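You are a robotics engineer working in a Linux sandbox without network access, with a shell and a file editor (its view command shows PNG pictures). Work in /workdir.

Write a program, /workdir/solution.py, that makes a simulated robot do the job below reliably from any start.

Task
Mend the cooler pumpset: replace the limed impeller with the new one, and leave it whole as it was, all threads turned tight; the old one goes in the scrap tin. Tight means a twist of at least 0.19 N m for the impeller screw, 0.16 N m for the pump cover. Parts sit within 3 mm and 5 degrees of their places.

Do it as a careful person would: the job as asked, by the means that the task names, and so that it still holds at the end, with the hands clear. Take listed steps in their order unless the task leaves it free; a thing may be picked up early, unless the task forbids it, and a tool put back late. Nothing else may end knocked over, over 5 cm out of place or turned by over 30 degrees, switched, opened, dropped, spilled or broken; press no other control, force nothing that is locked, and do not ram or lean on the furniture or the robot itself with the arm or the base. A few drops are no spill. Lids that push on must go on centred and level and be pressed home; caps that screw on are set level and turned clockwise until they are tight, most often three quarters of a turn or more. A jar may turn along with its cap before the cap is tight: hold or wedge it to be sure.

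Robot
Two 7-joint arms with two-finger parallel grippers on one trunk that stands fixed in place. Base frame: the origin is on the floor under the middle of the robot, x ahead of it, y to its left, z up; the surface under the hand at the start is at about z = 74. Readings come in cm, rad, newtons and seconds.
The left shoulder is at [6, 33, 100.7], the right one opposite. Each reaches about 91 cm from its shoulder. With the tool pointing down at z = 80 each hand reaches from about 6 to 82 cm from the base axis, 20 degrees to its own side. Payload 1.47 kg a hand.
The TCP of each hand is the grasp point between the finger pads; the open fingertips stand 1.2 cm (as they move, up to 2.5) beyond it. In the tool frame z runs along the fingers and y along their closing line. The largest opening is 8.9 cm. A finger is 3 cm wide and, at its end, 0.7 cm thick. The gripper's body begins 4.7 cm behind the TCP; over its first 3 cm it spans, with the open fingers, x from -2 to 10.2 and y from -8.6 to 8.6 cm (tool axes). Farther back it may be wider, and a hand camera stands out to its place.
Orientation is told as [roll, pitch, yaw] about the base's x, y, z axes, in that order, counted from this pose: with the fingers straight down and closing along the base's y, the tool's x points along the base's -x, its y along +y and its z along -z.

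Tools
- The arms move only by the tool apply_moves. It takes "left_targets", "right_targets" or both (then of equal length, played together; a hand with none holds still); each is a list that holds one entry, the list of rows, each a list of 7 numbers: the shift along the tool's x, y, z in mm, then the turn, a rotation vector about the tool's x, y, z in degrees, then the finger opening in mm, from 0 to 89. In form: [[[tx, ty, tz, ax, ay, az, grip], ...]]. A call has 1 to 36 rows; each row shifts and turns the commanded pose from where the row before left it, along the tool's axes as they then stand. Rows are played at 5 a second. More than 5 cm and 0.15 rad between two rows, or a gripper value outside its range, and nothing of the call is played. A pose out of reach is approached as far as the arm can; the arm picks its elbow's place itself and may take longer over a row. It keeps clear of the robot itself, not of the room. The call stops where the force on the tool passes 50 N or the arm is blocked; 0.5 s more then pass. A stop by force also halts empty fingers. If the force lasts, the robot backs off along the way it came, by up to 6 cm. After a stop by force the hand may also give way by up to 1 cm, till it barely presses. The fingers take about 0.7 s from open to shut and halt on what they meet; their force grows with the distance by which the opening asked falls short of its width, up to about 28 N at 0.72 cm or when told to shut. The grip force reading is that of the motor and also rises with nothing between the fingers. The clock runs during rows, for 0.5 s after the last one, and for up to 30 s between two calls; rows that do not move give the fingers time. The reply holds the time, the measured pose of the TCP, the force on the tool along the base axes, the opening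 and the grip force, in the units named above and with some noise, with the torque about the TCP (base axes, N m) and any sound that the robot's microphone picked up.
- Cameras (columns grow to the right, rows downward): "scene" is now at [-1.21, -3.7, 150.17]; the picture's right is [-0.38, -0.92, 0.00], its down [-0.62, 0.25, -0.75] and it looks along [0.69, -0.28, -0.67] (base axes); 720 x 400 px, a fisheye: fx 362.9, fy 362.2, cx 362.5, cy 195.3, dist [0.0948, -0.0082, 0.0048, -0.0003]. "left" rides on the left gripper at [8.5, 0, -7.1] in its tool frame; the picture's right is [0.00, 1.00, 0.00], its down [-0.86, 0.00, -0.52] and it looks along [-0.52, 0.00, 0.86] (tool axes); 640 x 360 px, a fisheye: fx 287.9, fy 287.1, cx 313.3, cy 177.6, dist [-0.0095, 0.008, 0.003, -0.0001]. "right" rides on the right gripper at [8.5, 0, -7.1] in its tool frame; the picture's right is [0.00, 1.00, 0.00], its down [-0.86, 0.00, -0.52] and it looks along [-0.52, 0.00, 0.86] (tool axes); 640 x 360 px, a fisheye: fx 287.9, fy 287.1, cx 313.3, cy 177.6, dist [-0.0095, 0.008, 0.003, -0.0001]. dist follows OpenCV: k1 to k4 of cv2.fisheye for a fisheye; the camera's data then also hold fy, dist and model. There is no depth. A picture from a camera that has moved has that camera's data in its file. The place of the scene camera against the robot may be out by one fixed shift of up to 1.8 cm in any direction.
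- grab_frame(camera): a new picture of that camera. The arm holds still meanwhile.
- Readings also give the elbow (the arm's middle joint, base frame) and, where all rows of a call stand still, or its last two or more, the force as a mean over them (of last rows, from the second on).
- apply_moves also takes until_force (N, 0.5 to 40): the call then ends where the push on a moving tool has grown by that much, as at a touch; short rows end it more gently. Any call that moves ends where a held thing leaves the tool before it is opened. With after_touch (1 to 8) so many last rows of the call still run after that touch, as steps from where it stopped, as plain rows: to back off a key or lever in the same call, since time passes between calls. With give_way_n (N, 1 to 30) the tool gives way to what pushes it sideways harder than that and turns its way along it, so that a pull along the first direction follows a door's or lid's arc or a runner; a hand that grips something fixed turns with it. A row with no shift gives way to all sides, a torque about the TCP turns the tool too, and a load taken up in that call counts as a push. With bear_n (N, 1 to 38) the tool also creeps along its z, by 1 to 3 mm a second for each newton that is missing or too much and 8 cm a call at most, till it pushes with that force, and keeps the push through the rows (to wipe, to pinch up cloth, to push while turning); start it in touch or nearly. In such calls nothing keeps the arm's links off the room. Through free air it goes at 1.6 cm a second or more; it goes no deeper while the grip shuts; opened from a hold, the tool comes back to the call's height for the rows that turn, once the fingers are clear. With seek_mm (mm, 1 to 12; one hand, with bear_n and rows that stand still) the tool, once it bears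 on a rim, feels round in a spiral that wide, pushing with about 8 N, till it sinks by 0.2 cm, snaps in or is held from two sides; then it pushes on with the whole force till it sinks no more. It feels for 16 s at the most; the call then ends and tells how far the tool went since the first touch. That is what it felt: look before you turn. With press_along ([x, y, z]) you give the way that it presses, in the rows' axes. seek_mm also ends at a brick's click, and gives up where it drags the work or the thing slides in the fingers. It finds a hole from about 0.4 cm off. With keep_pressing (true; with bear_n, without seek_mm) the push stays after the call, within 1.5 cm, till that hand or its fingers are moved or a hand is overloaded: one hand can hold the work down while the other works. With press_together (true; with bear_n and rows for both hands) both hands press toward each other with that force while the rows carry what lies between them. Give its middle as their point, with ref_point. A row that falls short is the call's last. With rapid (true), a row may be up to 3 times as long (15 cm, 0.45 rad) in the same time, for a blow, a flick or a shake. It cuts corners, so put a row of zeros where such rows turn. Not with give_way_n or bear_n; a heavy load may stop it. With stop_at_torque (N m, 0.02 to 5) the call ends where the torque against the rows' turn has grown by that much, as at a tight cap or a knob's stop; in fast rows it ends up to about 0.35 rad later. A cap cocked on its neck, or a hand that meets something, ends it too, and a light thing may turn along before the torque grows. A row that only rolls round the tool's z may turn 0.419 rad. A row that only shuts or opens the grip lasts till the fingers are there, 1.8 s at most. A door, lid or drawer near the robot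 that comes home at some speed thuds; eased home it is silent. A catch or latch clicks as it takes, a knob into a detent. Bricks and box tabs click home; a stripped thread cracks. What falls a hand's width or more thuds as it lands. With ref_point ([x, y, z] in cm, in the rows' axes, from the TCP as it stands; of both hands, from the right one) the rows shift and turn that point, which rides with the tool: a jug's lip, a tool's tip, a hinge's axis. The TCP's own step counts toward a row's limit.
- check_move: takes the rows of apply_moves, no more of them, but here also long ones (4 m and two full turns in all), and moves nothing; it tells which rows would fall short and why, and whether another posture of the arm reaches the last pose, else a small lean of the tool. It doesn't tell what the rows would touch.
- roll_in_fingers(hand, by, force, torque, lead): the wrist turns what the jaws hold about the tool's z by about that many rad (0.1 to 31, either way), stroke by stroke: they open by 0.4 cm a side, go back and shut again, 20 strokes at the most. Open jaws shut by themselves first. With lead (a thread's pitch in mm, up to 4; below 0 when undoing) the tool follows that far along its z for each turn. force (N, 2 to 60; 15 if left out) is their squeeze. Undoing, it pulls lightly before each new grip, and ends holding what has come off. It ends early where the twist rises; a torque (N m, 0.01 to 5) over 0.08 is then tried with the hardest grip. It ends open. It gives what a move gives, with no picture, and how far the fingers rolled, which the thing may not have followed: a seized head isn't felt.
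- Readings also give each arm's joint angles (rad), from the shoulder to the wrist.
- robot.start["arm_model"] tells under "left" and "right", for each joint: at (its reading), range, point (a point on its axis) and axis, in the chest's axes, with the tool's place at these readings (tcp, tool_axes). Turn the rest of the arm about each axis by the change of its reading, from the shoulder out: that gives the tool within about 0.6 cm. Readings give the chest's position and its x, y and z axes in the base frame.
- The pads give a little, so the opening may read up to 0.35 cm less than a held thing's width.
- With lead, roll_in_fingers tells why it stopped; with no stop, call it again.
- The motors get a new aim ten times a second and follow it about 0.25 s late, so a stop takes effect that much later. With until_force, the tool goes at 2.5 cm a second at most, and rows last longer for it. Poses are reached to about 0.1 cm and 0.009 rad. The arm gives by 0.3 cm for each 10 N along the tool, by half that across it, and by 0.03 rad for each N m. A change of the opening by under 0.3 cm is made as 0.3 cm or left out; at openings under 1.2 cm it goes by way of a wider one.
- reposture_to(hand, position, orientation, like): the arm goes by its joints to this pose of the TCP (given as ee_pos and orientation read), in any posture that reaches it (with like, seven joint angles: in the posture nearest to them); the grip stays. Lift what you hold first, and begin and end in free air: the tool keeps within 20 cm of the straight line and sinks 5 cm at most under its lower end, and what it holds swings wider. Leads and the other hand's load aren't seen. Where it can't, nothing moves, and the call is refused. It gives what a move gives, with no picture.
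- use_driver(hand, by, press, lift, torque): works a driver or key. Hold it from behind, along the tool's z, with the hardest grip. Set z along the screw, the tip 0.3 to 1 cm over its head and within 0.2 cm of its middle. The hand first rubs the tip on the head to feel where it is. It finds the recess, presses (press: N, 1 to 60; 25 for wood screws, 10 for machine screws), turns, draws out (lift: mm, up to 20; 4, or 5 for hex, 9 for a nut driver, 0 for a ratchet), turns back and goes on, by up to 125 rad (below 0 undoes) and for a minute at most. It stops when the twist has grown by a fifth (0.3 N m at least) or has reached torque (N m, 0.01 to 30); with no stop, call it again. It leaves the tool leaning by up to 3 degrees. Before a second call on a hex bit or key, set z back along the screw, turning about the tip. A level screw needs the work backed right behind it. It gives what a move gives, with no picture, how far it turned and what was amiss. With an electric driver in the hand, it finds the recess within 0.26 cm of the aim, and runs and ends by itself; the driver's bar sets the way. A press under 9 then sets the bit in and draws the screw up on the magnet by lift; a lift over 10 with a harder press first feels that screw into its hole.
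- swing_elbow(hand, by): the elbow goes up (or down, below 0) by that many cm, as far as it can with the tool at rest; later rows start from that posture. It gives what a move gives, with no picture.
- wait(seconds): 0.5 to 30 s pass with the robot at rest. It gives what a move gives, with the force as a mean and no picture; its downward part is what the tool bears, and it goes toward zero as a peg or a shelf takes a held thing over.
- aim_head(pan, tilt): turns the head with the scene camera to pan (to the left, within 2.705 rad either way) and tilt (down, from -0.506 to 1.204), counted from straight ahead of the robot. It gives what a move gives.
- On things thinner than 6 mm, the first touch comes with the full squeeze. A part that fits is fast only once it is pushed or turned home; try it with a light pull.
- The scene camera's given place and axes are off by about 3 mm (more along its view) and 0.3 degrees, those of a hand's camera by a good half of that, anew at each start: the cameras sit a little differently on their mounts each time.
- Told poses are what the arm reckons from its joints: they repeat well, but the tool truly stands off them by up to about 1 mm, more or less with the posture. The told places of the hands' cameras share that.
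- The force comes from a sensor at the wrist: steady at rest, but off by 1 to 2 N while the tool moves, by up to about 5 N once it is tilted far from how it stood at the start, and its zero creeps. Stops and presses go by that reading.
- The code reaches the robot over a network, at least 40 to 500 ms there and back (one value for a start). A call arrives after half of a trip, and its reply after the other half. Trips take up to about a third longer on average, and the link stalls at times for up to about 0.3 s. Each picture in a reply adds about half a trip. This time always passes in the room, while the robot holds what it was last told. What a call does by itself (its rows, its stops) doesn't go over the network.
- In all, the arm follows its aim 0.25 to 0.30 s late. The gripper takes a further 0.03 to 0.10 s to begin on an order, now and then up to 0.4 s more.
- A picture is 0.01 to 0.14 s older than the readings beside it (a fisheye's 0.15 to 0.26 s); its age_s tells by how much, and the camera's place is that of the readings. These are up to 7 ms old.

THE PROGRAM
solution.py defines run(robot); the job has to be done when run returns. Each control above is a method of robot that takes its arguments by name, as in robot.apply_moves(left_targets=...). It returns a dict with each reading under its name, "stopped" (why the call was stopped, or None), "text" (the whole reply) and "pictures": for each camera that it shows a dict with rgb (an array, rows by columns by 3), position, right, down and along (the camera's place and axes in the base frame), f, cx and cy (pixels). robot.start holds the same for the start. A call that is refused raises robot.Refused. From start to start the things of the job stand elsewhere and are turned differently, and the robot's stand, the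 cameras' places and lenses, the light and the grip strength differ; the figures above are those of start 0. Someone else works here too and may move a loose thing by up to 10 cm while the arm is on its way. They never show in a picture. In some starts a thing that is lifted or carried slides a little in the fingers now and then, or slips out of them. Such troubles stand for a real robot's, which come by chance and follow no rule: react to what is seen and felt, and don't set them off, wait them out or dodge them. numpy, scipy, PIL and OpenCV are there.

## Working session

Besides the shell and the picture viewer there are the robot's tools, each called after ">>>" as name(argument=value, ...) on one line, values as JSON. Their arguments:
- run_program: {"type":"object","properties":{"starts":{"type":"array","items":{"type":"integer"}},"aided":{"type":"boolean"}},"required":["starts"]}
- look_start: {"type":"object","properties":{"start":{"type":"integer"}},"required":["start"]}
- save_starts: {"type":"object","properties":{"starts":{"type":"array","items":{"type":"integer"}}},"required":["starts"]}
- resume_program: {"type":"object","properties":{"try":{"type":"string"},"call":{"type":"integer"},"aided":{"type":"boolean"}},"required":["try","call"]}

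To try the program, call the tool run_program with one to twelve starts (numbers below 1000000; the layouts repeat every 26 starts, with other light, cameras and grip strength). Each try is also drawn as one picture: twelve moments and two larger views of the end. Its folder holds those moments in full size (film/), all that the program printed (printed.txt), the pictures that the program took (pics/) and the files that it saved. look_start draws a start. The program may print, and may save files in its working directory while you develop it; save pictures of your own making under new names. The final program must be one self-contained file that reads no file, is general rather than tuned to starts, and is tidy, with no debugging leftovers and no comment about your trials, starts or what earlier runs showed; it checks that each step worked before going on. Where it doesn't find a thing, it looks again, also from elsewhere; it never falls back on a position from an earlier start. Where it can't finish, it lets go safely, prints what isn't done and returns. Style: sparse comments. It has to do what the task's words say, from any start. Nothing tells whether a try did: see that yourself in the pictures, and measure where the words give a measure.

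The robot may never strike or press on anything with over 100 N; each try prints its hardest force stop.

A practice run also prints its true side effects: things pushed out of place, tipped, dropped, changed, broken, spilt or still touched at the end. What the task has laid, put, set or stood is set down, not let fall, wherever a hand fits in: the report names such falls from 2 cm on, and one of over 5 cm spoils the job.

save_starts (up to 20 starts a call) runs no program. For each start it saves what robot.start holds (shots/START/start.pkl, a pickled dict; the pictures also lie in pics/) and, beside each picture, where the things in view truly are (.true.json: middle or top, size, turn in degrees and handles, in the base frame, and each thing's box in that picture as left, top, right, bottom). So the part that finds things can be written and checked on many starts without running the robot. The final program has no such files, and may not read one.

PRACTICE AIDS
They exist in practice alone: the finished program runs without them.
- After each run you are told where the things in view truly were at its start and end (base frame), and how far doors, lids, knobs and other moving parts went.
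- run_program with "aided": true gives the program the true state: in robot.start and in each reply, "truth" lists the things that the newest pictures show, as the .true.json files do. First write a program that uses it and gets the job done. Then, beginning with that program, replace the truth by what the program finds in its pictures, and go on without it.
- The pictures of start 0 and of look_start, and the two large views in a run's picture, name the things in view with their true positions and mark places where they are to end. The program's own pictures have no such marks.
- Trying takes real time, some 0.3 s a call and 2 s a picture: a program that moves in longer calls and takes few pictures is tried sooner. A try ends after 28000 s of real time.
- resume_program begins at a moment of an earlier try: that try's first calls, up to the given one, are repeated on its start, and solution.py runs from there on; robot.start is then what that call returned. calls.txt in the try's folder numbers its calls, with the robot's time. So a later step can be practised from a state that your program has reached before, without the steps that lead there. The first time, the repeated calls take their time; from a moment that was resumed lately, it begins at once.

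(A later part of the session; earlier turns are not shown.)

```bash
cd /workdir && cat src/c_bench.py
```

```text
class Bench:
    """Where things are, and how the hands get about between them."""

    def __init__(self, robot):
        self.link = Link(robot)
        self.arms = self.left, self.right = Arm(self.link, 'left'), Arm(self.link, 'right')
        self.parts = make_parts()
        self.strainer, self.cover, self.old, self.new, self.screw, self.driver, self.tin = self.parts
        self.pump = self.holster = self.worker = None
        self.flats = 0.0
        self.overviews = 0

    def seat(self, part):
        return self.pump + part.seat * UP

    def obstacles(self, but=None):
        """Upright cylinders as rows of x, y, radius, top."""
        top = max([17.7] + [part.seat + part.height for part in self.parts if part.state == 'fitted'
                            or part.state == 'lost' and (part.at is None or apart(part.at, self.pump) < 8)])
        pump_and_spout = [(0, 4.7, top), (-5j, 2.8, 12.5)]
        board = [(x + y, 2.4, 2.3) for x in (-3.6, 0, 3.6) for y in (-6.6j, -3.3j, 0, 3.3j, 6.6j)]
        block = [(4 + y, 2.3, 5.0) for y in (-21j, -24j, -27j)]
        card = [(30 + y, 7.0, 27.0) for y in (8j, 16j, 24j, 32j, 40j)]
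        pump = complex(*self.pump[:2])
        turn = (complex(*self.holster[:2]) - pump) / (4 - 27j)
        things = [((pump + turn * at).real, (pump + turn * at).imag, radius, TABLE + height)
                  for at, radius, height in pump_and_spout + board + block + card]
        things += [(*part.at[:2], part.radius, part.at[2] + part.height)
                   for part in self.parts if part.state == 'laid' and part is not but]
        return np.array(things)

    def room(self, pose, opening, but=None):
        """The least gap between the hand and anything else; the fingers may come close to the bench."""
        balls, things = hand_balls(opening), self.obstacles(but)
        centres = pose.to_base(balls[:, :3])
        level = np.linalg.norm(centres[:, None, :2] - things[:, :2], axis=-1) - things[:, 2]
        above = centres[:, None, 2] - things[:, 3]
        gaps = np.where((level > 0) & (above > 0), np.hypot(level, above), np.maximum(level, above)).min(1)
        gaps[8:] = np.minimum(gaps[8:], centres[8:, 2] - TABLE)
        return float((gaps - balls[:, 3]).min())

    def clear_height(self, arm, pose, things):
        """The least height of the TCP, at this place and attitude, that keeps hand and load well clear."""
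        balls = hand_balls(max(arm.opening, arm.width))
        if arm.load:
            balls = np.vstack([balls, arm.load.balls()])
        centres, wide = pose.to_base(balls[:, :3]), balls[:, 3:]
        level = np.linalg.norm(centres[:, None, :2] - things[:, :2], axis=-1) - things[:, 2]
        tops = np.where(level < wide + 2.4, things[:, 3] + 3.0, TABLE + 4.5).max(1)
        return pose.p[2] + float(np.max(tops + wide[:, 0] - centres[:, 2]))

    def free_spot(self, arms, gap=9.0, alone=False):
        """A place on the bench that these arms reach well; what one arm alone needs goes to that arm's side."""
        spots = grid(((34, 66), (-50, 50)), 2.0, TABLE)
        things = self.obstacles()
        gaps = (np.linalg.norm(spots[:, None, :2] - things[:, :2], axis=-1) - things[:, 2]).min(1)
        reaches = [np.linalg.norm(spots[:, :2] - arm.shoulder[:2], axis=1) for arm in arms]
        cost = (np.linalg.norm(spots - self.pump, axis=1) + 10 * np.maximum(gap - gaps, 0)
                + sum(20 * np.maximum(reach - 72 + gap, 0) + 6 * np.maximum(50 - reach, 0) for reach in reaches)
                + alone * np.maximum(16 - arms[0].side * spots[:, 1], 0))
        return spots[np.argmin(cost)]

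    def travel(self, arm, goal, step=4.0):
        """Goes to the goal with the other arm out of the way."""
        self.park(self.left if arm is self.right else self.right)
        self.cross(arm, goal, step)

    def route(self, arm, start, goal, bulge):
        """The cost and the poses of a way that bends aside by so much; a load stays as low as it can."""
        count = int(max((apart(start.p, goal.p) + abs(bulge)) / 3.0, np.linalg.norm(goal.tilt - start.tilt) / 7)) + 2
        first, last = start.yaw, goal.yaw
        if min(apart(start.p, arm.shoulder), apart(goal.p, arm.shoulder)) < 54 or bulge:
            # Near its highest yaw the arm swings its elbow out, and would twist round close by the shoulder.
            first, last = (min(pose.yaw, arm.yaws(pose.p)[1] - 60) for pose in (start, goal))
        if start.p[2] < goal.p[2]:
            first = np.clip(first, last - 7 * count, last + 7 * count)
        else:
            last = np.clip(last, first - 7 * count, first + 7 * count)
        legs = [(start.yaw, first, 0, 0), (first, last, 0, 1), (last, goal.yaw, 1, 1)]
        marks = [np.linspace((a, begin), (b, end), count if begin < end else int(np.ceil(abs(b - a) / 23)), False)
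                 for a, b, begin, end in legs]
        aside, poses = bulge * np.cross(UP, unit((goal.p - start.p) * [1, 1, 0])), []
        for yaw, share in np.vstack([*marks, (goal.yaw, 1)]):
            pose = start.toward(goal, share)
            poses.append(Pose(pose.p + aside * 4 * share * (1 - share), yaw, pose.tilt))
        places, things = np.array([pose.p for pose in poses]), self.obstacles()
        wanted = np.minimum(places[:, 2], min(start.p[2], goal.p[2]) if arm.load else np.inf)
        wanted = np.maximum(wanted, [self.clear_height(arm, pose, things) for pose in poses])
        way = np.append(0, np.cumsum(np.linalg.norm(np.diff(places[:, :2], axis=0), axis=1)))
        heights = np.max(wanted - 2.5 * np.maximum(abs(way - way[:, None]) - 2.0, 0), 1)
        poses = [pose.raised(z - pose.p[2]) for pose, z in zip(poses, heights)]
        climb = abs(np.diff([start.p[2], *heights, goal.p[2]])).sum()
        awkward = [max(arm.stretch(pose) - arm.REACH, 46 - apart(pose.p, arm.shoulder), 36 - pose.p[0], 0)
                   for pose in poses]
        aloft = np.diff(way) @ (heights[1:] - heights.min()) * bool(arm.load)
        return way[-1] + climb + 0.2 * aloft + 2 * sum(awkward), poses

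    def cross(self, arm, goal, step=4.0):
        """Goes over or round whatever lies in the way."""
        arm.parked = False
        if not arm.load and (arm.twisted or arm.read('joint angles')[1] < -0.5 and arm.z > 105):
            if arm.z < 104:
                arm.go(arm.within_reach(arm.aim.raised(104 - arm.z)))
            arm.unwind(self.parking(arm))
        routes = [self.route(arm, arm.aim, goal, bulge) for bulge in (0, 6, -6, 12, -12, 18, -18)]
        poses = min(routes, key=lambda route: route[0])[1]
        log('route', arm.name, arm.load and arm.load.part.name, int(np.argmin([r[0] for r in routes])), arm.aim.p.round(), goal.p.round(), [int(p.p[2]) for p in poses])
        if poses[0].p[2] > arm.aim.p[2] + 1:
            poses.insert(0, poses[0])
        if poses[-1].p[2] > goal.p[2] + 1:
            poses += [poses[-1], goal.raised(1.0)]
        arm.go(*map(arm.within_reach, [*poses, goal]), None, step=step)

    def parking(self, arm):
        p = np.array([55.0, 54.0 * arm.side, 102.0])
        return Pose(p, np.mean(arm.yaws(p)))

    def park(self, arm):
        if not arm.parked:
            pose = self.parking(arm)
            low, high = arm.yaws(pose.p)
            self.cross(arm, replace(pose, yaw=np.clip(arm.aim.yaw, low + 30, high - 60)))
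            arm.parked = True

    def overview(self):
        """Three views of the bench with both hands drawn back, each time from a little elsewhere."""
        for arm in self.arms:
            if self.holster is not None and arm.z < 108:
                self.park(arm)
        x, y, pan = [(36, 36, 0.0), (42, 40, -0.3), (42, 30, 0.3)][self.overviews % 3]
        self.overviews += 1
        for arm in self.arms:
            p = np.array([x, y * arm.side, 111.0])
            arm.unwind(Pose(p, arm.bearing(p) + 30 * arm.side, np.array([-12.0 * arm.side, -12, 0])))
            arm.parked = False
        self.link.call('aim_head', pan=pan, tilt=0.9)
        return [View(self.link.picture('scene')), self.left.view(), self.right.view()]

    def look_round(self, point, height=10.0):
        """Three close views of a place, from three sides."""
        arm = min(self.arms, key=lambda one: abs(apart(one.shoulder, point) - 55) + 8 * one.parked - one.side * point[1] / 2)
        low, high = arm.yaws(point)
        arm.opening, views = 8.9, []
        for yaw in sorted(np.linspace(low, high - 60, 3), reverse=arm.aim.yaw > low + 120):
            pose = Pose(point + height * UP + (3.5 - 0.7 * height) * heading(yaw), yaw)
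            while self.room(arm.within_reach(pose), 8.9) < 3:
                pose = pose.raised(2.0)
            self.travel(arm, pose)
            views.append(arm.view())
        return views

    def find(self, part):
        """Foot and axis of a lost part, however it lies."""
        step = 0.35 * part.radius
        points = np.vstack([cube(BENCH, step, TABLE, TABLE + 8), cube(around(self.pump, 7), step, TABLE + 8, TABLE + 24),
                            cube(around(self.holster, 3), step, TABLE + 8, TABLE + 12)])
        for _ in range(8):
            guess = part.at
            if guess is None:
                foot, axis, score = part.locate(self.overview(), points, 2)
            else:
                gaps = np.linalg.norm((points - guess)[:, :2], axis=1)
                foot, axis, score = part.locate(self.look_round(guess), points[gaps < 16], 3)
                if score < part.least:
                    points = points[gaps > 2 * part.radius]
            log('find', part.name, guess, foot, axis, score)
            part.at = foot + part.middle * axis if score > 0.55 * part.least else None
            if guess is not None and part.at is not None and np.linalg.norm(part.at - guess) < 4:
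                if score >= part.least:
                    return foot, axis
                part.at = None
        raise Trouble(f'the {part.name} is not to be found')

    def sight(self, arm, part):
        """Looks at an upright part from close by; returns whether it is still about where it was thought to be."""
        view = arm.view()
        at, score = part.fit([view], around(part.at, 12.0), part.at[2])
        log('sight', part.name, at, score)
        if score < 0.4:
            raise part.lose(None, f'the {part.name} is not where it was')
        moved, part.at = apart(at, part.at), at
        if part is self.driver:
            turn = np.exp(1j * np.linspace(0, 2 * np.pi, 72, endpoint=False))
            rim = np.multiply.outer([1.65, 1.75, 1.85, 1.95], np.stack([turn.real, turn.imag, 0 * turn.real], -1))
            yellow = view.sample(view.mask('yellow'), at + 8.6 * UP + rim).mean(0)
            self.flats += (np.degrees(np.angle(-yellow @ turn ** 4)) / 4 - 5 - self.flats + 45) % 90 - 45
            log('flats', self.flats)
        return moved < 2.5
```

```bash
cd /workdir && cat src/d_hands.py
```

```text
class Handling(Bench):
    """Picking things up, putting them down, and getting back what has fallen."""
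    PITCHES = (-65, 30)

    def plan_grip(self, arm, part, turn):
        """The cost, pose and pitch of the best grip from above; with a turn, the hand is upright and can turn so far."""
        low, high = arm.yaws(part.at)
        yaws = np.arange(low - 15, high - turn - 44, 15)
        if part is self.driver:
            yaws = [low - 15 + (self.flats - turn - low + 15) % 180]
        options = []
        for pitch in [0] if turn else [0, 8, -8, 16, -16, 24, -24, 32, -32]:
            for yaw in yaws:
                poses = [pitched(yaw + some, pitch).placing(2.5 * UP, part.at + (part.grip - 2.5) * UP)
                         for some in np.arange(0, turn + 1, 45)]
                if arm.stretch(poses[0].raised(2.5)) <= arm.REACH:
                    room = min(self.room(pose, part.width + 2.0, part) for pose in poses)
                    cost = abs(pitch) / 16 + 2 * max(2.5 - room, 0) + abs(yaw + turn - high + 60) / 600
                    options.append((cost, poses[0], pitch))
        return min(options, key=lambda option: option[0], default=(np.inf, None, 0))

    def shut(self, arm, part, *moves):
        arm.go(*moves, 0.0)
        if not arm.holds(part.width):
            arm.release()
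            raise part.lose(arm.pose.beyond(part.grip - part.middle), f'the fingers missed the {part.name}')

    def centre(self, arm, part, pose):
        """Grips twice, a quarter turn apart, which centres a loose part in the hand and the hand on a fast one."""
        moves = []
        for turn in (90, 0):
            self.shut(arm, part, *moves)
            closing = pose.axes[:, 1]
            pose = replace(pose, p=pose.p + closing * ((arm.pose.p - pose.p) @ closing), yaw=pose.yaw + turn)
            moves = [part.width + 1.4, replace(arm.aim, yaw=pose.yaw), pose, None]
        return pose

    def hold(self, arm, part, pose, foot=None, slant=0.0):
        offset = part.grip * UP if foot is None else (foot - pose.p) @ pose.axes * [1, 0, 1]
        arm.load = Load(part, offset, slant, pose.yaw)
        if part.state != 'lost':
            part.state = 'held'

    def take(self, arm, part, centred=True):
        for _ in range(4):
            cost, pose, pitch = self.plan_grip(arm, part, 90 * centred)
            log('plan', part.name, cost, pose)
            if cost > 6:
                raise Trouble(f'there is no room to grip the {part.name}')
            arm.opening = part.width + 2.2
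            self.travel(arm, pose.raised(max(6.0, 10.0 - part.grip)))
            before = part.at
            if self.sight(arm, part):
                break
        else:
            raise Trouble(f'the {part.name} does not stay in its place')
        pose = replace(pose, p=pose.p + part.at - before)
        if part is self.driver:
            pose.yaw += (self.flats - pose.yaw + 45) % 90 - 45
        arm.go(pose.raised(part.height - part.grip + 3.5), step=2.0)
        if arm.lower(pose, force=5.0, step=0.5) > 0.4:
            raise part.lose(part.at + part.middle * UP, f'the fingers met something above the {part.name}')
        if centred:
            pose = self.centre(arm, part, pose)
        else:
            self.shut(arm, part)
        self.hold(arm, part, pose, pose.beyond(2.5) - (part.grip - 2.5) * UP, -pitch)

    def take_across(self, part, foot, axis):
        """Grips a fallen part round its body, with the hand leaning so that it can turn the part upright."""
        middle = foot + part.middle * axis
        tilt, bearing = np.degrees([np.arccos(axis[2]), np.arctan2(axis[1], axis[0])])
        opening = min(2 * part.radius + 2.0, 8.9)
        depth = part.middle * axis[2] + part.sink(axis[2]) - 0.15
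        pitches = [0] if part is self.screw else range(self.PITCHES[0], self.PITCHES[1] + 1, 5)
        options = []
        for arm, side, pitch in product(self.arms, (1, -1), pitches):
            # The lowest corner of the fingers goes down to whatever the part lies on.
            level, steep = abs(heading(pitch)[:2]) + 1e-6
            inward = min(1.5, 0.5 * depth / steep)
            offset = np.array([-1.05 if part is self.screw else np.sign(pitch) * (1.5 - inward), 0,
                               tip_reach(2 * part.radius) - min(2.0, (depth - inward * steep) / level)])
            low, high = arm.yaws(middle)
            yaw = low - 15 + (bearing + 90 + 90 * side - low + 15) % 360
            pose, slant = pitched(yaw, pitch).placing(offset, middle), side * tilt - pitch
            stretch = arm.stretch(pose.raised(3.0))
            if yaw <= high + 15 and stretch <= arm.REACH:
                cost = (self.tilt_left(slant) / 15 if self.rights(arm, part, slant) else 7.0) + abs(pitch) / 40
                cost += max(42 - stretch, 0) / 3 + 4 * max(1.5 - self.room(pose, opening, part), 0) + 0.5 * arm.parked
                options.append((cost, arm, pose, slant))
        cost, arm, pose, slant = min(options, key=lambda option: option[0], default=(np.inf, None, None, 0))
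        log('across', part.name, tilt, cost, pose, slant)
        if cost > 20:
            raise Trouble(f'there is no room to grip the fallen {part.name}')
        arm.opening = opening
        self.travel(arm, pose.raised(part.radius + 3.5))
        gap = arm.lower(pose, force=3.0, step=0.35, short=0.8)
        if gap > 1.2:
            raise Trouble(f'the fingers met something above the fallen {part.name}')
        arm.go(arm.aim.raised(0.15 * (gap > 0.1)), 0.0)
        if abs(arm.width - 2 * part.radius) > 0.4 * part.radius:
            arm.release()
            raise Trouble(f'the fingers missed the fallen {part.name}')
        self.hold(arm, part, arm.pose, foot, slant)
        return arm

    def tilt_left(self, slant):
        return abs(slant + np.clip(-slant, *self.PITCHES))

    def rights(self, arm, part, slant):
        """Whether the hand can lean so far that the part goes into its hole, or comes upright when it is let go."""
        if part is self.driver:
            return self.tilt_left(slant) < 3 and arm is self.right
        if part is self.screw:
            return self.tilt_left(slant) < 15
        return self.tilt_left(slant) < 0.7 * np.degrees(np.arctan2(part.radius, part.middle))

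    def plan_put(self, arm, spot, upright=True):
        """The pose that stands the load on the spot, or lays it so that a leaning hand can come at it."""
        part, slant = arm.load.part, arm.load.slant
        pitch = np.clip((0 if upright else 90 if slant > 0 else -90) - slant, *self.PITCHES)
        foot = spot + part.sink(np.cos(np.radians(slant + pitch))) * UP * (abs(slant + pitch) > 1)
        low, high = arm.yaws(spot)
        yaws = np.clip(arm.load.yaw + np.arange(-360, 361, 15), low - 15, high - 45)

        def cost(yaw, lean):
            pose = pitched(yaw, lean).placing(arm.load.foot, foot)
            return (2 * max(2.5 - self.room(pose, arm.width + 1.6, part), 0) + abs(yaw - arm.load.yaw) / 300
                    + abs(lean) / 60 * max(abs(arm.stretch(pose.raised(3.0)) - 53) - 8, 0))

        leans = [pitch] if upright else [pitch, pitch, *self.PITCHES]
        yaw = min(yaws, key=lambda one: sum(cost(one, lean) for lean in leans))
        return pitched(yaw, pitch).placing(arm.load.foot, foot)

    def let_go(self, arm, spot):
        part = arm.load.part
        if part.state == 'held':
            part.state, part.at = 'laid', spot
        else:
            part.at = arm.aim.beyond(1.0)
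        arm.release(arm.within_reach(arm.aim.raised(max(part.height - part.grip + 4.0, 3.0))))

    def put(self, arm, spot, upright=True):
        part = arm.load.part
        pose = arm.within_reach(self.plan_put(arm, spot, upright))
        self.travel(arm, pose.raised(3.0), step=3.0)
        gap = arm.lower(pose, force=2.5, step=0.3, past=1.5, short=0.5)
        log('put', part.name, spot, gap)
        self.let_go(arm, spot)

    def put_in_hole(self, arm, foot):
        """Slides the load down a hole, feeling about for it if need be; returns whether it went in."""
        part = arm.load.part
        pose = self.plan_put(arm, foot)
        self.travel(arm, pose.raised(part.entry + 2.5), step=3.0)
        for shift in (0, 0.6, -0.6, 1.2, -1.2) if part is self.driver else (0, 0.3, -0.3):
            trial = replace(pose, p=pose.p + shift * heading(pose.yaw))
            arm.go(arm.aim.raised(0.4 * bool(shift)), replace(trial, p=np.append(trial.p[:2], arm.aim.p[2] + 0.4)))
            gap = arm.lower(trial, force=1.3 * part.entry, step=0.07 * part.entry, past=0.6, short=0.3 * part.entry)
            if gap > 0.3 * part.entry and part is self.driver:
                arm.go(None, None, None, bear_n=5, seek_mm=5, press_along=(-UP @ trial.axes).tolist())
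                gap = arm.lower(arm.aim.raised(pose.p[2] - arm.z), force=6.0, step=0.3, past=0.6, short=1.2)
            log('hole', part.name, shift, gap)
            if gap < 0.65 * part.entry:
                self.let_go(arm, foot)
                part.state, part.at = 'laid' if part is self.driver else 'riding', foot
                return True
        return False

    def put_away(self, arm):
        part = arm.load.part
        upright = self.rights(arm, part, arm.load.slant)
        if part in (self.driver, self.screw):
            hole = self.holster if part is self.driver else self.old.at + (part.seat - self.old.seat) * UP
            if upright and self.put_in_hole(arm, hole):
                return
            part.state, upright = 'lost', False
        if part is self.driver and arm is self.left:
            spot = self.free_spot(self.arms, gap=14.0)
        elif part.state == 'lost':
            spot = self.free_spot([arm], gap=18.0)
        elif part in (self.strainer, self.cover) and arm is self.worker:
            spot = self.free_spot([arm], alone=True)
        else:
            spot = self.free_spot(self.arms if part is self.old else [arm, self.worker])
        self.put(arm, spot, upright)

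    def shift(self, part):
        """Moves a part to where there is room round it."""
        arm = min(self.arms, key=lambda one: self.plan_grip(one, part, 0)[0] + (one is not self.worker))
        self.take(arm, part, centred=False)
        self.put_away(arm)

    def recover(self, part):
        foot, axis = self.find(part)
        if part is self.old and apart(part.at, self.tin.at) < 5.6 and self.screw.state == 'fitted':
            part.state = 'scrapped'
        elif axis[2] < 0.95 or part is self.driver and apart(foot, self.holster) > 2:
            self.put_away(self.take_across(part, foot, axis))
        elif part is self.driver:
            part.state, part.at = 'laid', self.holster
        elif np.linalg.norm(foot - self.seat(part)) < 1.2:
            part.state = 'fitted'
        else:
            part.state, part.at = 'laid', foot + part.middle * (axis - UP)
            if part.at[2] < TABLE + 0.8:
                part.at[2] = TABLE
            else:
                self.shift(part)

    def empty_hands(self):
        for arm in self.arms:
            if arm.load and arm.load.part.state != 'fitted':
                self.put_away(arm)
            elif arm.opening == 0 and arm.width > 0.3:
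                arm.release()

    def clear_up(self):
        self.empty_hands()
        for part in self.parts:
            for _ in range(4):
                if part.state == 'lost':
                    self.recover(part)
            if part.state == 'lost':
                raise Trouble(f'the {part.name} does not come upright')
```

```bash
cd /workdir && cat src/e_job.py; cat src/z_dev.py; cat src/t_tumble.py; cat mk.sh
```

```text
class Job(Handling):
    """The steps of the repair. Each may leave a part in the hand, and each can be begun again after trouble."""

    def over_seat(self, part, height=0.0, below_top_yaw=0.0):
        yaw = self.worker.yaws(self.pump)[1] - below_top_yaw
        return Pose(self.seat(part) + (part.grip + height) * UP, yaw)

    def hover(self, part, below_top_yaw):
        self.worker.opening = part.width + 1.6
        self.travel(self.worker, self.over_seat(part, part.height - part.grip + 4.4, below_top_yaw))

    def feel_top(self, part):
        """How far the part stands proud of its seat, felt with the shut fingertips."""
        arm = self.worker
        pose = Pose(self.seat(part) + (part.height + 2.44) * UP, arm.aim.yaw)
        arm.go(pose.raised(1.0), None, 0.0, step=2.0)
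        proud = arm.lower(pose, force=2.0, step=0.12, past=0.8, short=part.rest + 0.2)
        arm.go(pose.raised(proud + 0.6))
        log('top', part.name, proud)
        if not -0.5 < proud < part.rest + 0.3:
            raise part.lose(self.seat(part) + part.middle * UP, f'the {part.name} does not sit on the pump')
        return proud

    def pinch(self, arm, pose):
        """Sets the fingertips down on the screw's flange and shuts them on its low head."""
        gap = arm.lower(pose, force=2.0, step=0.08, past=0.35, short=0.3)
        if arm.go(arm.aim.raised(-0.05), 0.0, empty=True):
            arm.go(0.0)
        return gap

    def regrip(self, part, height, below_top_yaw):
        """Takes a new hold of a part on the pump; returns how high it stands."""
        arm, pose = self.worker, self.over_seat(part, height, below_top_yaw)
        if part is self.screw:
            lifted = replace(arm.aim, p=pose.p + 0.3 * UP)
            arm.go(1.35, lifted, replace(lifted, yaw=pose.yaw), None)
            height += self.pinch(arm, pose)
            log('screw height', height)
            return height
        moves = [part.width + 1.2, replace(arm.aim, yaw=pose.yaw)]
        if arm.z > pose.p[2] + 0.6:
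            arm.go(*moves)
            moves = []
            if arm.lower(pose, force=5.0, step=0.5) > 0.4:
                raise part.lose(self.seat(part) + part.middle * UP, f'the fingers met something above the {part.name}')
        self.shut(arm, part, *moves, pose, None)
        return height

    def stroke(self, part, angle, **options):
        """Turns the gripped part along its thread, clockwise if the angle is positive."""
        arm, start = self.worker, self.worker.aim
        goal = replace(start.raised(-part.thread * angle / 360), yaw=start.yaw - angle)
        stopped = arm.go(goal, empty=True, **options)
        return start.yaw - arm.pose.yaw, stopped

    def is_free(self, part):
        """Whether the gripped part follows a light pull."""
        arm = self.worker
        if not arm.holds(part.width):
            return False
        arm.go(arm.aim.raised(0.22), None, None, empty=True)
        if arm.read('force')[2] < -2.2 or not arm.holds(part.width):
            return False
        return not arm.go(arm.aim.raised(0.3), step=0.1, until_force=2.5) and arm.holds(part.width)

    def unscrew(self, part):
        """Turns the part back with the fingers; returns whether it came free."""
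        self.hover(part, 300)
        height = max(self.feel_top(part), 0)
        for count in range(12):
            height = self.regrip(part, height, 300)
            if count >= 3 and height < 0.15:
                break
            turned = -self.stroke(part, -300)[0] * self.worker.holds(part.width)
            height = min(height + turned / 360 * part.thread, part.rest)
            if height > 0.8 * part.rest and self.is_free(part):
                return True
        return False

    def lift_off(self, part, force):
        arm = self.worker
        self.hold(arm, part, arm.aim)
        clear = arm.within_reach(self.over_seat(part, part.entry + 0.2, arm.yaws(self.pump)[1] - arm.aim.yaw))
        if all(arm.go(clear, step=0.3, until_force=force) for _ in range(3)):
            part.state = 'fitted'
            raise Trouble(f'the {part.name} does not come off')

    def insert(self, part):
        """Lowers the held part onto the pump, as far as it goes by itself."""
        arm, pose = self.worker, self.over_seat(part, part.rest)
        self.travel(arm, pose.raised(part.entry - part.rest + 1.5), step=3.0)
        gap = arm.lower(pose, force=2.5, step=0.08 * part.entry, past=0.9)
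        log('insert', part.name, gap)
        if gap > 0.25:
            arm.go(None, None, None, bear_n=5, seek_mm=4)
            gap = arm.z - pose.p[2]
            log('seek', gap)
        if gap > 0.3:
            raise Trouble(f'the {part.name} does not go into its place')
        part.state = 'fitted'

    def set_on(self, part):
        """Ends with the part resting on the pump and the fingers round it."""
        if part.state == 'fitted':
            self.hover(part, 0)
            self.regrip(part, part.rest, 0)
            return
        if self.plan_grip(self.worker, part, 90)[0] > 2:
            self.shift(part)
        self.take(self.worker, part)
        self.insert(part)

    def drive(self, angle, **options):
        """Works the screwdriver on the screw; returns whether it turned so far or, with a torque, came tight."""
        arm, part = self.right, self.driver
        self.take(arm, part)
        if arm.width > 3.27:
            self.flats += 90
            self.let_go(arm, self.holster)
            self.take(arm, part)
        self.holster = arm.aim.beyond(part.grip)
        arm.go(arm.within_reach(arm.aim.raised(part.entry + 0.7)), step=1.0)
        recess = self.seat(self.screw) + (self.screw.height - 0.2) * UP
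        for short in (0.0, 0.15, 0.0, 0.25):
            aim = recess - short * heading(arm.bearing(recess))
            pose = arm.within_reach(Pose(aim + part.grip * UP, arm.yaws(aim)[1]), 63.3)
            over = [pose.placing((part.grip + height) * UP, aim) for height in (3.4, 0.85)]
            self.travel(arm, over[0], step=3.0)
            early = arm.lower(over[1], force=3.0, step=0.4, short=0.15)
            if early > 1.0:
                raise Trouble('the screwdriver has slid in the fingers')
            arm.go(pose.placing((part.grip + 0.85 + (early + 0.6) * (early > 0.15)) * UP, aim), None, None)
            reply = self.link.call('use_driver', hand=arm.name, by=np.radians(angle), press=10, lift=4, **options)
            arm.resync()
            arm.check_load()
            why = reply['stopped'] or ''
            log('tip', arm.pose.beyond(part.grip) - self.seat(self.screw))
            if apart(arm.pose.beyond(part.grip), recess) < 0.45:
                if 'twist' in why or 'torque' in why if options else not why:
                    return True
        return False

    def survey(self):
        views = self.overview()
        wanted = {self.strainer: TABLE + self.strainer.seat, self.driver: TABLE + 0.76, self.new: TABLE, self.tin: TABLE}
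        for part, z in wanted.items():
            at, score = part.fit(views, BENCH, z)
            log('survey', part.name, at, score)
            if score > 0.3:
                part.at = at
        for part in wanted:
            if part.at is None:
                raise Trouble(f'the {part.name} is not to be seen')
        self.pump = self.strainer.at - self.strainer.seat * UP
        self.holster = self.driver.at
        self.worker = self.left if self.pump[1] > 2.0 else self.right

    def locate_pump(self):
        arm, part = self.worker, self.strainer
        part.at, arm.opening = self.seat(part), part.width + 2.6
        self.travel(arm, self.over_seat(part, 3.5, 90))
        self.sight(arm, part)
        self.pump = part.at - part.seat * UP
        self.pump[2] += self.feel_top(part)
        for _ in range(3):
            pose = self.over_seat(part, 0, 90)
            arm.go(part.width + 2.0, replace(arm.aim, yaw=pose.yaw))
            if arm.lower(pose, force=5.0, step=0.5) > 0.4:
                raise Trouble('the fingers met something above the strainer')
            self.pump[:2] = self.centre(arm, part, pose).p[:2]
            log('pump', self.pump)
            if apart(self.pump, pose.p) < 0.2:
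                break

    def remove_strainer(self):
        if self.strainer.state == 'fitted':
            if apart(self.worker.aim.p, self.pump) > 0.5 or self.worker.opening == 0:
                self.hover(self.strainer, 0)
            self.regrip(self.strainer, 0, 0)
            self.lift_off(self.strainer, 40)

    def remove_cover(self):
        if self.cover.state == 'fitted':
            if not self.unscrew(self.cover):
                raise Trouble('the cover does not come undone')
            self.lift_off(self.cover, 10)

    def loosen_screw(self):
        if not self.drive(-140):
            raise Trouble('the screwdriver does not turn the screw')

    def remove_impeller(self):
        """The screw is undone with the fingers, and then rides off loose in the impeller's bore."""
        arm, part = self.worker, self.old
        if part.state != 'fitted':
            return
        self.screw.state = 'fitted'
        if not self.unscrew(self.screw):
            arm.release()
            self.loosen_screw()
            raise Trouble('the screw was still too tight for the fingers')
        arm.lower(replace(self.over_seat(self.screw, self.screw.rest), yaw=arm.aim.yaw), force=2.0, step=0.08, past=0.1)
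        self.regrip(part, 0, 0)
        self.screw.state, self.screw.at = 'riding', None
        self.lift_off(part, 10)

    def fit_impeller(self):
        self.set_on(self.new)
        self.worker.release()
        if self.feel_top(self.new) > 0.15:
            raise self.new.lose(self.seat(self.new), 'the new impeller stands proud')

    def pick_screw(self):
        arm, part = self.worker, self.screw
        if self.plan_grip(arm, self.old, 90)[0] > 2:
            self.shift(self.old)
        for _ in range(4):
            pose, stood = self.plan_grip(arm, self.old, 90)[1], self.old.at
            if pose is None:
                raise Trouble('the screw is out of reach')
            arm.opening = 2.2
            self.travel(arm, pose.raised(6.0))
            if self.sight(arm, self.old):
                break
        if apart(stood, self.old.at) < 0.3:
            self.old.at = stood
        pose = replace(pose, p=self.old.at + (part.seat - self.old.seat + part.grip) * UP)
        arm.go(pose.raised(1.5), step=2.0)
        arm.lower(pose.raised(0.08), force=3.0, step=0.3)
        pose.yaw += 90
        arm.go(0.9, 2.2, replace(arm.aim, yaw=pose.yaw), 0.9, 1.35, pose.raised(0.25), None)
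        self.pinch(arm, pose)
        if not arm.holds(part.width):
            raise Trouble('the fingers missed the screw')
        self.hold(arm, part, pose)
        arm.go(pose.raised(1.8), step=0.5)

    def fit_screw(self):
        arm, part = self.worker, self.screw
        if part.state == 'fitted':
            self.hover(part, 0)
            height = self.regrip(part, max(self.feel_top(part), 0), 0)
        else:
            self.pick_screw()
            self.insert(part)
            arm.go(arm.aim.raised(-0.05))
            arm.load, height = None, part.rest
        for _ in range(10):
            turned, stopped = self.stroke(part, 300, stop_at_torque=0.08)
            height = max(height - part.thread * turned / 360, 0)
            if stopped and height < 0.1:
                break
            height = self.regrip(part, height, 0)
        arm.release()
        if self.feel_top(part) > 0.15:
            raise Trouble('the screw has not run in')

    def tighten_screw(self):
        if not self.drive(720, torque=0.38):
            raise Trouble('the screw did not come tight')

    def fit_cover(self):
        part = self.cover
        self.set_on(part)
        done = 0.0
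        for _ in range(8):
            angle, pace = (217, 23.5) if done < 600 else (140, 4.0)
            turned, tight = self.stroke(part, angle, roll=pace, stop_at_torque=0.28)
            done += turned
            if tight:
                break
            self.regrip(part, max(part.rest - part.thread * done / 360, 0), 0)
        log('cover', done)
        self.worker.release()
        if self.feel_top(part) > 0.12 or not tight:
            self.remove_cover()
            raise Trouble('the cover did not run down tight')

    def fit_strainer(self):
        arm, part = self.worker, self.strainer
        self.set_on(part)
        arm.go(arm.aim.raised(-3.4), step=0.15, until_force=36)
        arm.resync()
        if self.is_free(part):
            raise Trouble('the strainer has not snapped on')
        arm.release()
        if self.feel_top(part) > 0.12:
            raise Trouble('the strainer stands proud')

    def scrap_old(self):
        part = self.old
        if part.state == 'scrapped':
            return
        arm = min(self.arms, key=lambda one: apart(one.shoulder, self.tin.at))
        if self.plan_grip(arm, part, 0)[0] > 2 and apart(part.at, self.tin.at) > 7:
            self.shift(part)
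        self.take(arm, part, centred=False)
        for _ in range(4):
            self.travel(arm, self.plan_put(arm, self.tin.at).raised(9.0), step=3.0)
            if self.sight(arm, self.tin):
                break
        self.put(arm, self.tin.at + 0.4 * UP)
        self.travel(arm, Pose(part.at + 13 * UP, arm.aim.yaw))
        self.sight(arm, self.tin)
        self.sight(arm, part)
        if apart(part.at, self.tin.at) > 4.0:
            raise Trouble('the limed impeller is not in the tin')

    def stand_back(self):
        self.empty_hands()
        for arm in self.arms:
            self.park(arm)


def run(robot):
    job = Job(robot)
    steps = [job.survey, job.locate_pump, job.remove_strainer, job.remove_cover, job.loosen_screw,
             job.remove_impeller, job.fit_impeller, job.fit_screw, job.tighten_screw, job.fit_cover,
             job.fit_strainer, job.scrap_old, job.stand_back]
    failures = 0
    while steps and failures < 6:
        try:
            job.clear_up()
            log('STEP', steps[0].__name__)
            steps[0]()
            steps, failures = steps[1:], 0
        except Trouble as trouble:
            print(f'Trouble: {trouble}.')
            log('TROUBLE', trouble)
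            failures += 1
    if steps:
        print('Not done:', ', '.join(step.__name__.replace('_', ' ') for step in steps))
        if job.holster is not None:
            with suppress(Trouble):
                job.stand_back()


# ---------------- development wrapper ----------------
import traceback
_f = open('log.txt', 'w')
_print = print
def _p(*a):
    _print(*a, file=_f, flush=True)
np.set_printoptions(precision=2, suppress=True)
_state = {'n': 0, 'clock': 0, 'seen': {}}

def log(*a):
    _p('   >>', *[round(v, 2) if isinstance(v, float) else v for v in a])

class _Spy:
    def __init__(s, robot):
        s.r = robot; s.start = robot.start; s.Refused = robot.Refused; s.rel = {}; s.last = robot.start; s.h = 'right'
    def __getattr__(s, name):
        f = getattr(s.r, name)
        def g(**kw):
            rep = f(**kw)
            _state['n'] += 1
            h = kw.get('hand') or ('left' if 'left_targets' in kw else 'right' if 'right_targets' in kw else s.h)
            s.h = h
            opts = {k: (round(float(v), 2) if isinstance(v, float) else v) for k, v in kw.items() if not k.endswith('_targets') and k not in ('hand', 'position', 'orientation', 'like')}
            if 'left_ee_pos' in rep:
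                s.last = rep
                n = len(kw.get(h + '_targets', [[]])[0])
                ex = [l for l in rep['text'].split('\n') if l and not l.startswith(('left_', 'right_', 'chest', 'head', 'clock', 'stopped: stopped in', 'stopped in', 'left joints allow', 'right joints allow'))]
                st = (rep['stopped'] or '').replace('the force on the tool changed by as much as was asked', 'TOUCH').split('; the commanded')[0]
                _p(_state['n'], 't%.1f' % rep['clock'], h[0].upper(), name if name != 'apply_moves' else 'r%d' % n, opts or '', rep[h + '_ee_pos'],
                      np.round(np.degrees(rep[h + '_orientation']), 1), 'F', rep[h + '_force'], 'Tz', rep[h + '_torque'][2], 'w', rep[h + '_grip_width'], 'J', ' '.join('%.1f' % v for v in rep[h + '_joint angles']), st, *ex)
            else:
                _p(_state['n'], name, opts)
            p = np.array(s.last[h + '_ee_pos']); R = Rotation.from_euler('xyz', s.last[h + '_orientation']).as_matrix() * [-1, 1, -1]
            for t in rep.get('truth', []) or []:
                if 'centre' not in t: continue
                c = np.array(t['centre']); key = (tuple(t['centre']), t.get('tilt'))
                if _state['seen'].get(t['name']) != key:
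                    _state['seen'][t['name']] = key
                    rel = (c - p) @ R
                    _p('        T', t['name'], t['centre'], 'tilt', t.get('tilt'), 'yaw', t['yaw'], ('rel %s' % rel) if np.linalg.norm(rel) < 8 else '')
            return rep
        return g

_run = run
def run(robot):
    try:
        _run(_Spy(robot))
    except Exception:
        _p(traceback.format_exc())
        print(traceback.format_exc().splitlines()[-1])
        for c in ('left', 'right', 'scene'): robot.grab_frame(camera=c)


def run(robot):
    job = Job(robot)
    rng = np.random.default_rng(int(abs(robot.start['left_ee_pos'][0] * 1000 + robot.start['right_ee_pos'][2] * 37000)))

    def persist(step):
        for _ in range(4):
            try:
                job.clear_up()
                log('STEP', step.__name__)
                return step()
            except Trouble as t:
                log('TROUBLE', t)
        print('stuck in', step.__name__)
        for p in job.parts:
            if p.state == 'lost':
                print('GONE', p.name); log('GONE', p.name)
                p.state = 'gone'
        raise Trouble('stuck')

    def drop(arm, spot, z, pitch):
        part = arm.load.part
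        low, high = arm.yaws(spot)
        yaw = low + 150 + rng.uniform(-70, 70) if pitch else np.clip(arm.aim.yaw, low, high - 60)
        pose = replace(pitched(yaw, pitch), p=np.array([spot[0], spot[1], z]))
        job.travel(arm, pose)
        log('DROP', part.name)
        arm.go(min(arm.width + 3, 8.9), None, None, None, None, None)
        part.lose(np.append(spot[:2], TABLE + 2), '')

    def open_place(arm):
        for _ in range(5000):
            p = np.array([rng.uniform(46, 62), rng.uniform(-30, 30), TABLE])
            th = job.obstacles()
            if (np.linalg.norm(p[:2] - th[:, :2], axis=1) - th[:, 2]).min() > 5 and 50 < apart(p, arm.shoulder) < 61:
                return p

    def off(step, part, z, pitch):
        def go():
            step()
            arm = job.worker
            if arm.load:
                drop(arm, open_place(arm), z, -pitch)
        go.__name__ = step.__name__
        return go

    def where():
        return np.array(_state['seen']['impeller screw'][0])

    def screw():
        for k in range(3):
            job.overview()
            log('SCREW overview', where())
            for h in (10.0, 4.0):
                job.look_round(where(), h)
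                log('SCREW views', h, where(), _state['seen']['impeller screw'][1])
            p = where()
            if k == 2 or p[2] < 70:
                break
            if p[2] > 76:
                job.pick_screw()
                arm = job.worker
            else:
                arm = min(job.arms, key=lambda one: abs(apart(one.shoulder, p) - 52))
                arm.opening = 3.0
                pose = Pose(np.append(p[:2], TABLE + 2.68), float(np.mean(arm.yaws(p))) + rng.uniform(-90, 60))
                job.travel(arm, pose.raised(3))
                arm.lower(pose, step=0.4)
                arm.go(0.0)
                if arm.width < 0.3:
                    arm.go(2.0)
                    continue
                job.hold(arm, job.screw, pose)
            drop(arm, open_place(arm), 83, -rng.uniform(0, 30))
            job.screw.state = 'gone'

    def last():
        pass

    with suppress(Trouble):
        for step in (job.survey, job.locate_pump, off(job.remove_strainer, job.strainer, 88, 75), off(job.remove_cover, job.cover, 84, 85),
                     job.loosen_screw, off(job.remove_impeller, job.old, 85, 80), screw):
            persist(step)
cat src/a_vision.py src/b_arm.py src/c_bench.py src/d_hands.py src/e_job.py $1 src/z_dev.py > solution.py
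python3 -c "import ast;ast.parse(open('solution.py').read())"
```

```bash
cd /workdir && cat lg.py ev.py geo.py mont.py; ls runs | tail -30
```

```text
import sys,re
f=sys.argv[1]; L=open(f'runs/{f}/log.txt').read().split('Traceback')[0].split('\n')
a=sys.argv[2] if len(sys.argv)>2 else '-20'; n=int(sys.argv[3]) if len(sys.argv)>3 else 999
i=len(L)+int(a) if a.startswith('-') else next(k for k,l in enumerate(L) if (l.startswith(a+' ') if a.isdigit() else a in l))
for l in L[max(i,0):i+n]:
    if re.match(r'\s+T (leaflet|oil can)',l): continue
    l=re.sub(r' +',' ',l).replace("'",'').replace('stopped in row','@').replace(' (right hand)','').replace(' (left hand)','').replace('until_force','uf').replace('stubby screwdriver','drv').replace(', ',' ')
    if 'J' not in sys.argv: l=re.sub(r' J( -?\d\.\d){7}','',l)
    print(l[:260])
import sys,re
# events of a run: python3 ev.py 022_start290 [from-text] [max]
L=open(f'runs/{sys.argv[1]}/log.txt').read().split('\n'); n=0; out=[]; T={}
names={'strainer':'pump strainer','cover':'pump cover','limed':'limed impeller','new':'new impeller','screw':'impeller screw','screwdriver':'stubby screwdriver'}
on=len(sys.argv)<3 or sys.argv[2]=='-'; last=None
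for l in L:
    if not on and sys.argv[2] in l: on=True
    m=re.match(r'(\d+) ',l)
    if m: n=int(m[1])
    m=re.match(r'\s+T (.*?) (\[.*?\]) tilt (\S+)',l)
    if m: T[m[1]]=m[2].replace(',','')+'t'+m[3]
    if not on: continue
    if 'passed its limit' in l or 'left the tool' in l: out.append(f'{n}:'+('FORCE' if 'limit' in l else 'LEFT'))
    m=re.match(r'\s+>> (\w+) (.*)',l)
    if not m: continue
    k,r=m[1],re.sub(r'\s+',' ',m[2]).replace('[ ','[').replace(' ]',']')
    r=re.sub(r'(\.\d)\d+',r'\1',r) if k!='find' else r
    if k in('STEP','DROP','GONE','TROUBLE','hole'): s=f'{k} {r[:70]}'
    elif k=='find':
        w=r.split()[0]; v=re.findall(r'\[.*?\]|None',r); ax=v[2]
        import numpy as np
        t='' if ax=='None' else 't%d'%np.degrees(np.arccos(float(ax[1:-1].split()[2])))
        s='find%s %s%s s%s (T%s)'%('O' if v[0]=='None' else '',re.sub(r'(\.\d)\d+',r'\1',v[1]),t,r.split()[-1],T.get(names[w]))
    elif k=='across':
        s='across '+re.sub(r'Pose\(p=array\((.*?)\), yaw=np.float64\((.*?)\), tilt=array\((.*?)\)\)',r'y\2 tl\3',r.split(' ',2 if 'impeller' in r else 1)[-1]).replace(',','')
    elif k=='put': s='put '+r.split('[')[1]
    else: continue
    if s!=last: out.append(f'{n}:{s}')
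    last=s
print('\n'.join(out[:int(sys.argv[3]) if len(sys.argv)>3 else 999]))
import numpy as np, cv2, json
def load(f):
    p=json.load(open(f[:-4]+'.json'))
    p={k:(np.array(v) if isinstance(v,list) else v) for k,v in p.items()}
    p['rgb']=cv2.imread(f)[:,:,::-1].copy()
    return p
def project(p,X):
    X=np.asarray(X,float)-p['position']
    x,y,z=X@p['right'],X@p['down'],X@p['along']
    r=np.hypot(x,y)+1e-12; t=np.arctan2(r,z); k=p['dist']; t2=t*t
    d=t*(1+t2*(k[0]+t2*(k[1]+t2*(k[2]+t2*k[3]))))
    return np.stack([p['cx']+p['f']*d*x/r,p['cy']+p['fy']*d*y/r],-1)
def rays(p,uv):
    uv=np.asarray(uv,float)
    x=(uv[...,0]-p['cx'])/p['f']; y=(uv[...,1]-p['cy'])/p['fy']
    d=np.hypot(x,y)+1e-12; t=d.copy(); k=p['dist']
    for _ in range(8):
        t2=t*t; t=d/(1+t2*(k[0]+t2*(k[1]+t2*(k[2]+t2*k[3]))))
    s=np.sin(t)/d
    return (s*x)[...,None]*p['right']+(s*y)[...,None]*p['down']+np.cos(t)[...,None]*p['along']
def onz(p,uv,z):
    r=rays(p,uv); return p['position']+r*((z-p['position'][2])/r[...,2])[...,None]
def sideview(p,c,half,z0,z1,ppc=100):
    # picture resampled on the vertical plane through c facing the camera
    d=np.array(c[:2])-p['position'][:2]; d/=np.linalg.norm(d); s=np.array([d[1],-d[0],0])
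    u=np.arange(-half,half,1/ppc); z=np.arange(z1,z0,-1/ppc)
    U,Z=np.meshgrid(u,z); X=np.array([c[0],c[1],0])+U[...,None]*s+Z[...,None]*np.array([0,0,1.])
    uv=project(p,X).astype(np.float32)
    im=cv2.remap(p['rgb'][:,:,::-1].copy(),uv[...,0],uv[...,1],cv2.INTER_CUBIC)
    for zz in np.arange(np.ceil(z0*2)/2,z1,0.5):
        y=int(round((z1-zz)*ppc)); 
        cv2.line(im,(0,y),(25 if zz%1==0 else 12,y),(0,0,255),1); cv2.line(im,(im.shape[1]//2-4,y),(im.shape[1]//2+4,y),(0,0,255),1)
        if zz%1==0: cv2.putText(im,'%g'%zz,(28,y+4),0,0.45,(0,0,255),1)
    for uu in np.arange(-int(half),half,0.5):
        x=int(round((uu+half)*ppc)); cv2.line(im,(x,0),(x,20 if uu%1==0 else 10),(0,0,255),1)
    return im
def topview(p,c,z,half,ppc=100):
    u=np.arange(-half,half,1/ppc); U,V=np.meshgrid(u,u)
    X=np.stack([c[0]-V,c[1]-U,np.full_like(U,z)],-1)
    uv=project(p,X).astype(np.float32)
    im=cv2.remap(p['rgb'][:,:,::-1].copy(),uv[...,0],uv[...,1],cv2.INTER_CUBIC)
    m=int(half*ppc)
    for uu in np.arange(-int(half),half,0.5):
        x=int(round((uu+half)*ppc)); l=5 if uu%1==0 else 2
        cv2.line(im,(x,m-l),(x,m+l),(0,0,255),1); cv2.line(im,(m-l,x),(m+l,x),(0,0,255),1)
    return im
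import sys,cv2,numpy as np
# usage: mont.py out scale cols rot(0/1) files[:x0,y0,x1,y1]...
out,sc,cols,rot=sys.argv[1],float(sys.argv[2]),int(sys.argv[3]),int(sys.argv[4])
ims=[]
for a in sys.argv[5:]:
    f,_,c=a.partition(':')
    im=cv2.imread(f)
    if c:
        x0,y0,x1,y1=map(int,c.split(',')); im=im[y0:y1,x0:x1]
    if rot: im=im[::-1,::-1]
    im=cv2.resize(im,None,fx=sc,fy=sc,interpolation=cv2.INTER_CUBIC)
    cv2.putText(im,f.split('/')[-1][:-4],(4,14),0,0.5,(0,255,255),1)
    ims.append(im)
h=max(i.shape[0] for i in ims); w=max(i.shape[1] for i in ims)
rows=-(-len(ims)//cols)
W=np.zeros((rows*h,cols*w,3),np.uint8)
for k,i in enumerate(ims): W[k//cols*h:k//cols*h+i.shape[0],k%cols*w:k%cols*w+i.shape[1]]=i
cv2.imwrite(out,W)
020_start0
020_start1
020_start17
020_start24
020_start4
020_start9
021_start260
021_start262
021_start264
021_start267
021_start268
021_start270
021_start273
021_start276
021_start277
021_start279
021_start281
021_start283
022_start286
022_start287
022_start290
022_start292
022_start295
022_start296
022_start302
022_start303
022_start310
022_start316
022_start322
022_start328
```

```bash
cd /workdir && python3 lg.py 022_start296 36 10 J | cut -c1-330; echo; python3 lg.py 022_start302 72 10 J | cut -c1-330
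```

```text
36 grab_frame {camera: left}
 >> find strainer [53.15 -1.66 79.4 ] [50.14 -5.11 77.47] [ 0.97 0.25 -0. ] 0.76
 >> across strainer 90.18 12.01 Pose(p=array([53.54 -4.23 77.3 ]) yaw=np.float64(194.56304492989693) tilt=array([ 1.26 -4.84 0. ])) 95.18
 >> route left None 0 [55. 1. 97.] [54. -4. 84.] [97 97 93 90 90]
37 t90.2 L r13 [53.5 -4.22 84.23] [ 0. 5.1 -165.3] F [-0.5 -0.1 -0.1] Tz -0.01 w 8.89 J 0.9 0.6 -0.2 1.7 0.1 0.9 0.9 
38 t94.9 L r20 {uf: 3.0} [53.55 -4.25 78.18] [ 0.2 5.1 -165.2] F [-0.4 -0.3 1.2] Tz -0.01 w 8.89 J 0.9 0.7 -0.2 1.7 0.1 0.7 0.9 @ 20: TOUCH
 T new impeller [53.8 -8.7 75.4] tilt 0 yaw -167.0 rel [-1.14 4.36 2.7 ]
 T pump strainer [53.9 -3.9 77.5] tilt 90 yaw 108.0 rel [ 0.37 -0.25 0.71]
39 t96.3 L r3 {uf: 3.0} [53.56 -4.3 78.16] [ 0.3 5.1 -165.2] F [-0.4 -0.1 1.8] Tz -0.01 w 8.93 J 0.9 0.7 -0.2 1.7 0.1 0.7 0.9 @ 3: TOUCH
40 t98.5 L r2 [53.68 -4.42 78.8] [ 0.6 5.2 -165.4] F [0.1 -0.5 7.9] Tz -0.01 w 6.89 J 0.9 0.6 -0.2 1.7 0.1 0.7 0.9 

72 t190.1 L r17 [65.06 5.05 91.91] [-0.2 -0.1 4.8] F [-0.3 0.2 0.0] Tz -0.01 w 5.55 J 0.1 0.7 0.5 1.2 -0.4 1.3 -2.4 
73 t193.5 L r13 [65.04 5.09 92.17] [ -0.1 -0.1 -55.1] F [-0.4 -0.1 -0.3] Tz 0.0 w 5.55 J 0.7 0.7 -0.4 1.2 0.3 1.3 2.5 
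 T pump cover [65.0 5.1 91.4] tilt 0 yaw 90.0 rel [ 0.03 -0.03 0.77]
74 t194.9 L r3 [65.04 5.09 92.36] [ -0.1 -0.1 -55.1] F [-0.3 -0.1 -0.3] Tz -0.01 w 5.55 J 0.7 0.7 -0.4 1.2 0.3 1.3 2.5 
 T pump cover [65.0 5.1 91.6] tilt 0 yaw 90.0 rel [ 0.03 -0.03 0.76]
75 t196.2 L r3 {uf: 2.5} [65.03 5.09 92.7] [ -0.1 -0.1 -55.1] F [-0.4 -0.1 -0.4] Tz -0.01 w 5.55 J 0.7 0.7 -0.4 1.2 0.3 1.3 2.5 
 T pump cover [65.0 5.1 91.9] tilt 0 yaw 90.0 rel [ 0.03 -0.02 0.8 ]
76 t197.7 L r4 {uf: 10} [65.07 5.06 93.62] [ -0.1 -0.1 -55.1] F [-0.5 0.0 -0.5] Tz 0.0 w 5.55 J 0.7 0.7 -0.4 1.1 0.3 1.3 2.5 
 T pump cover [65.0 5.0 92.9] tilt 0 yaw 90.0 rel [-0.01 -0.09 0.72]
 >> route left cover 0 [65. 5. 94.] [54. 16. 84.] [98 98 98 98 98 98 98 98 98 98 98 98 97 96 95 92 90 87]
```

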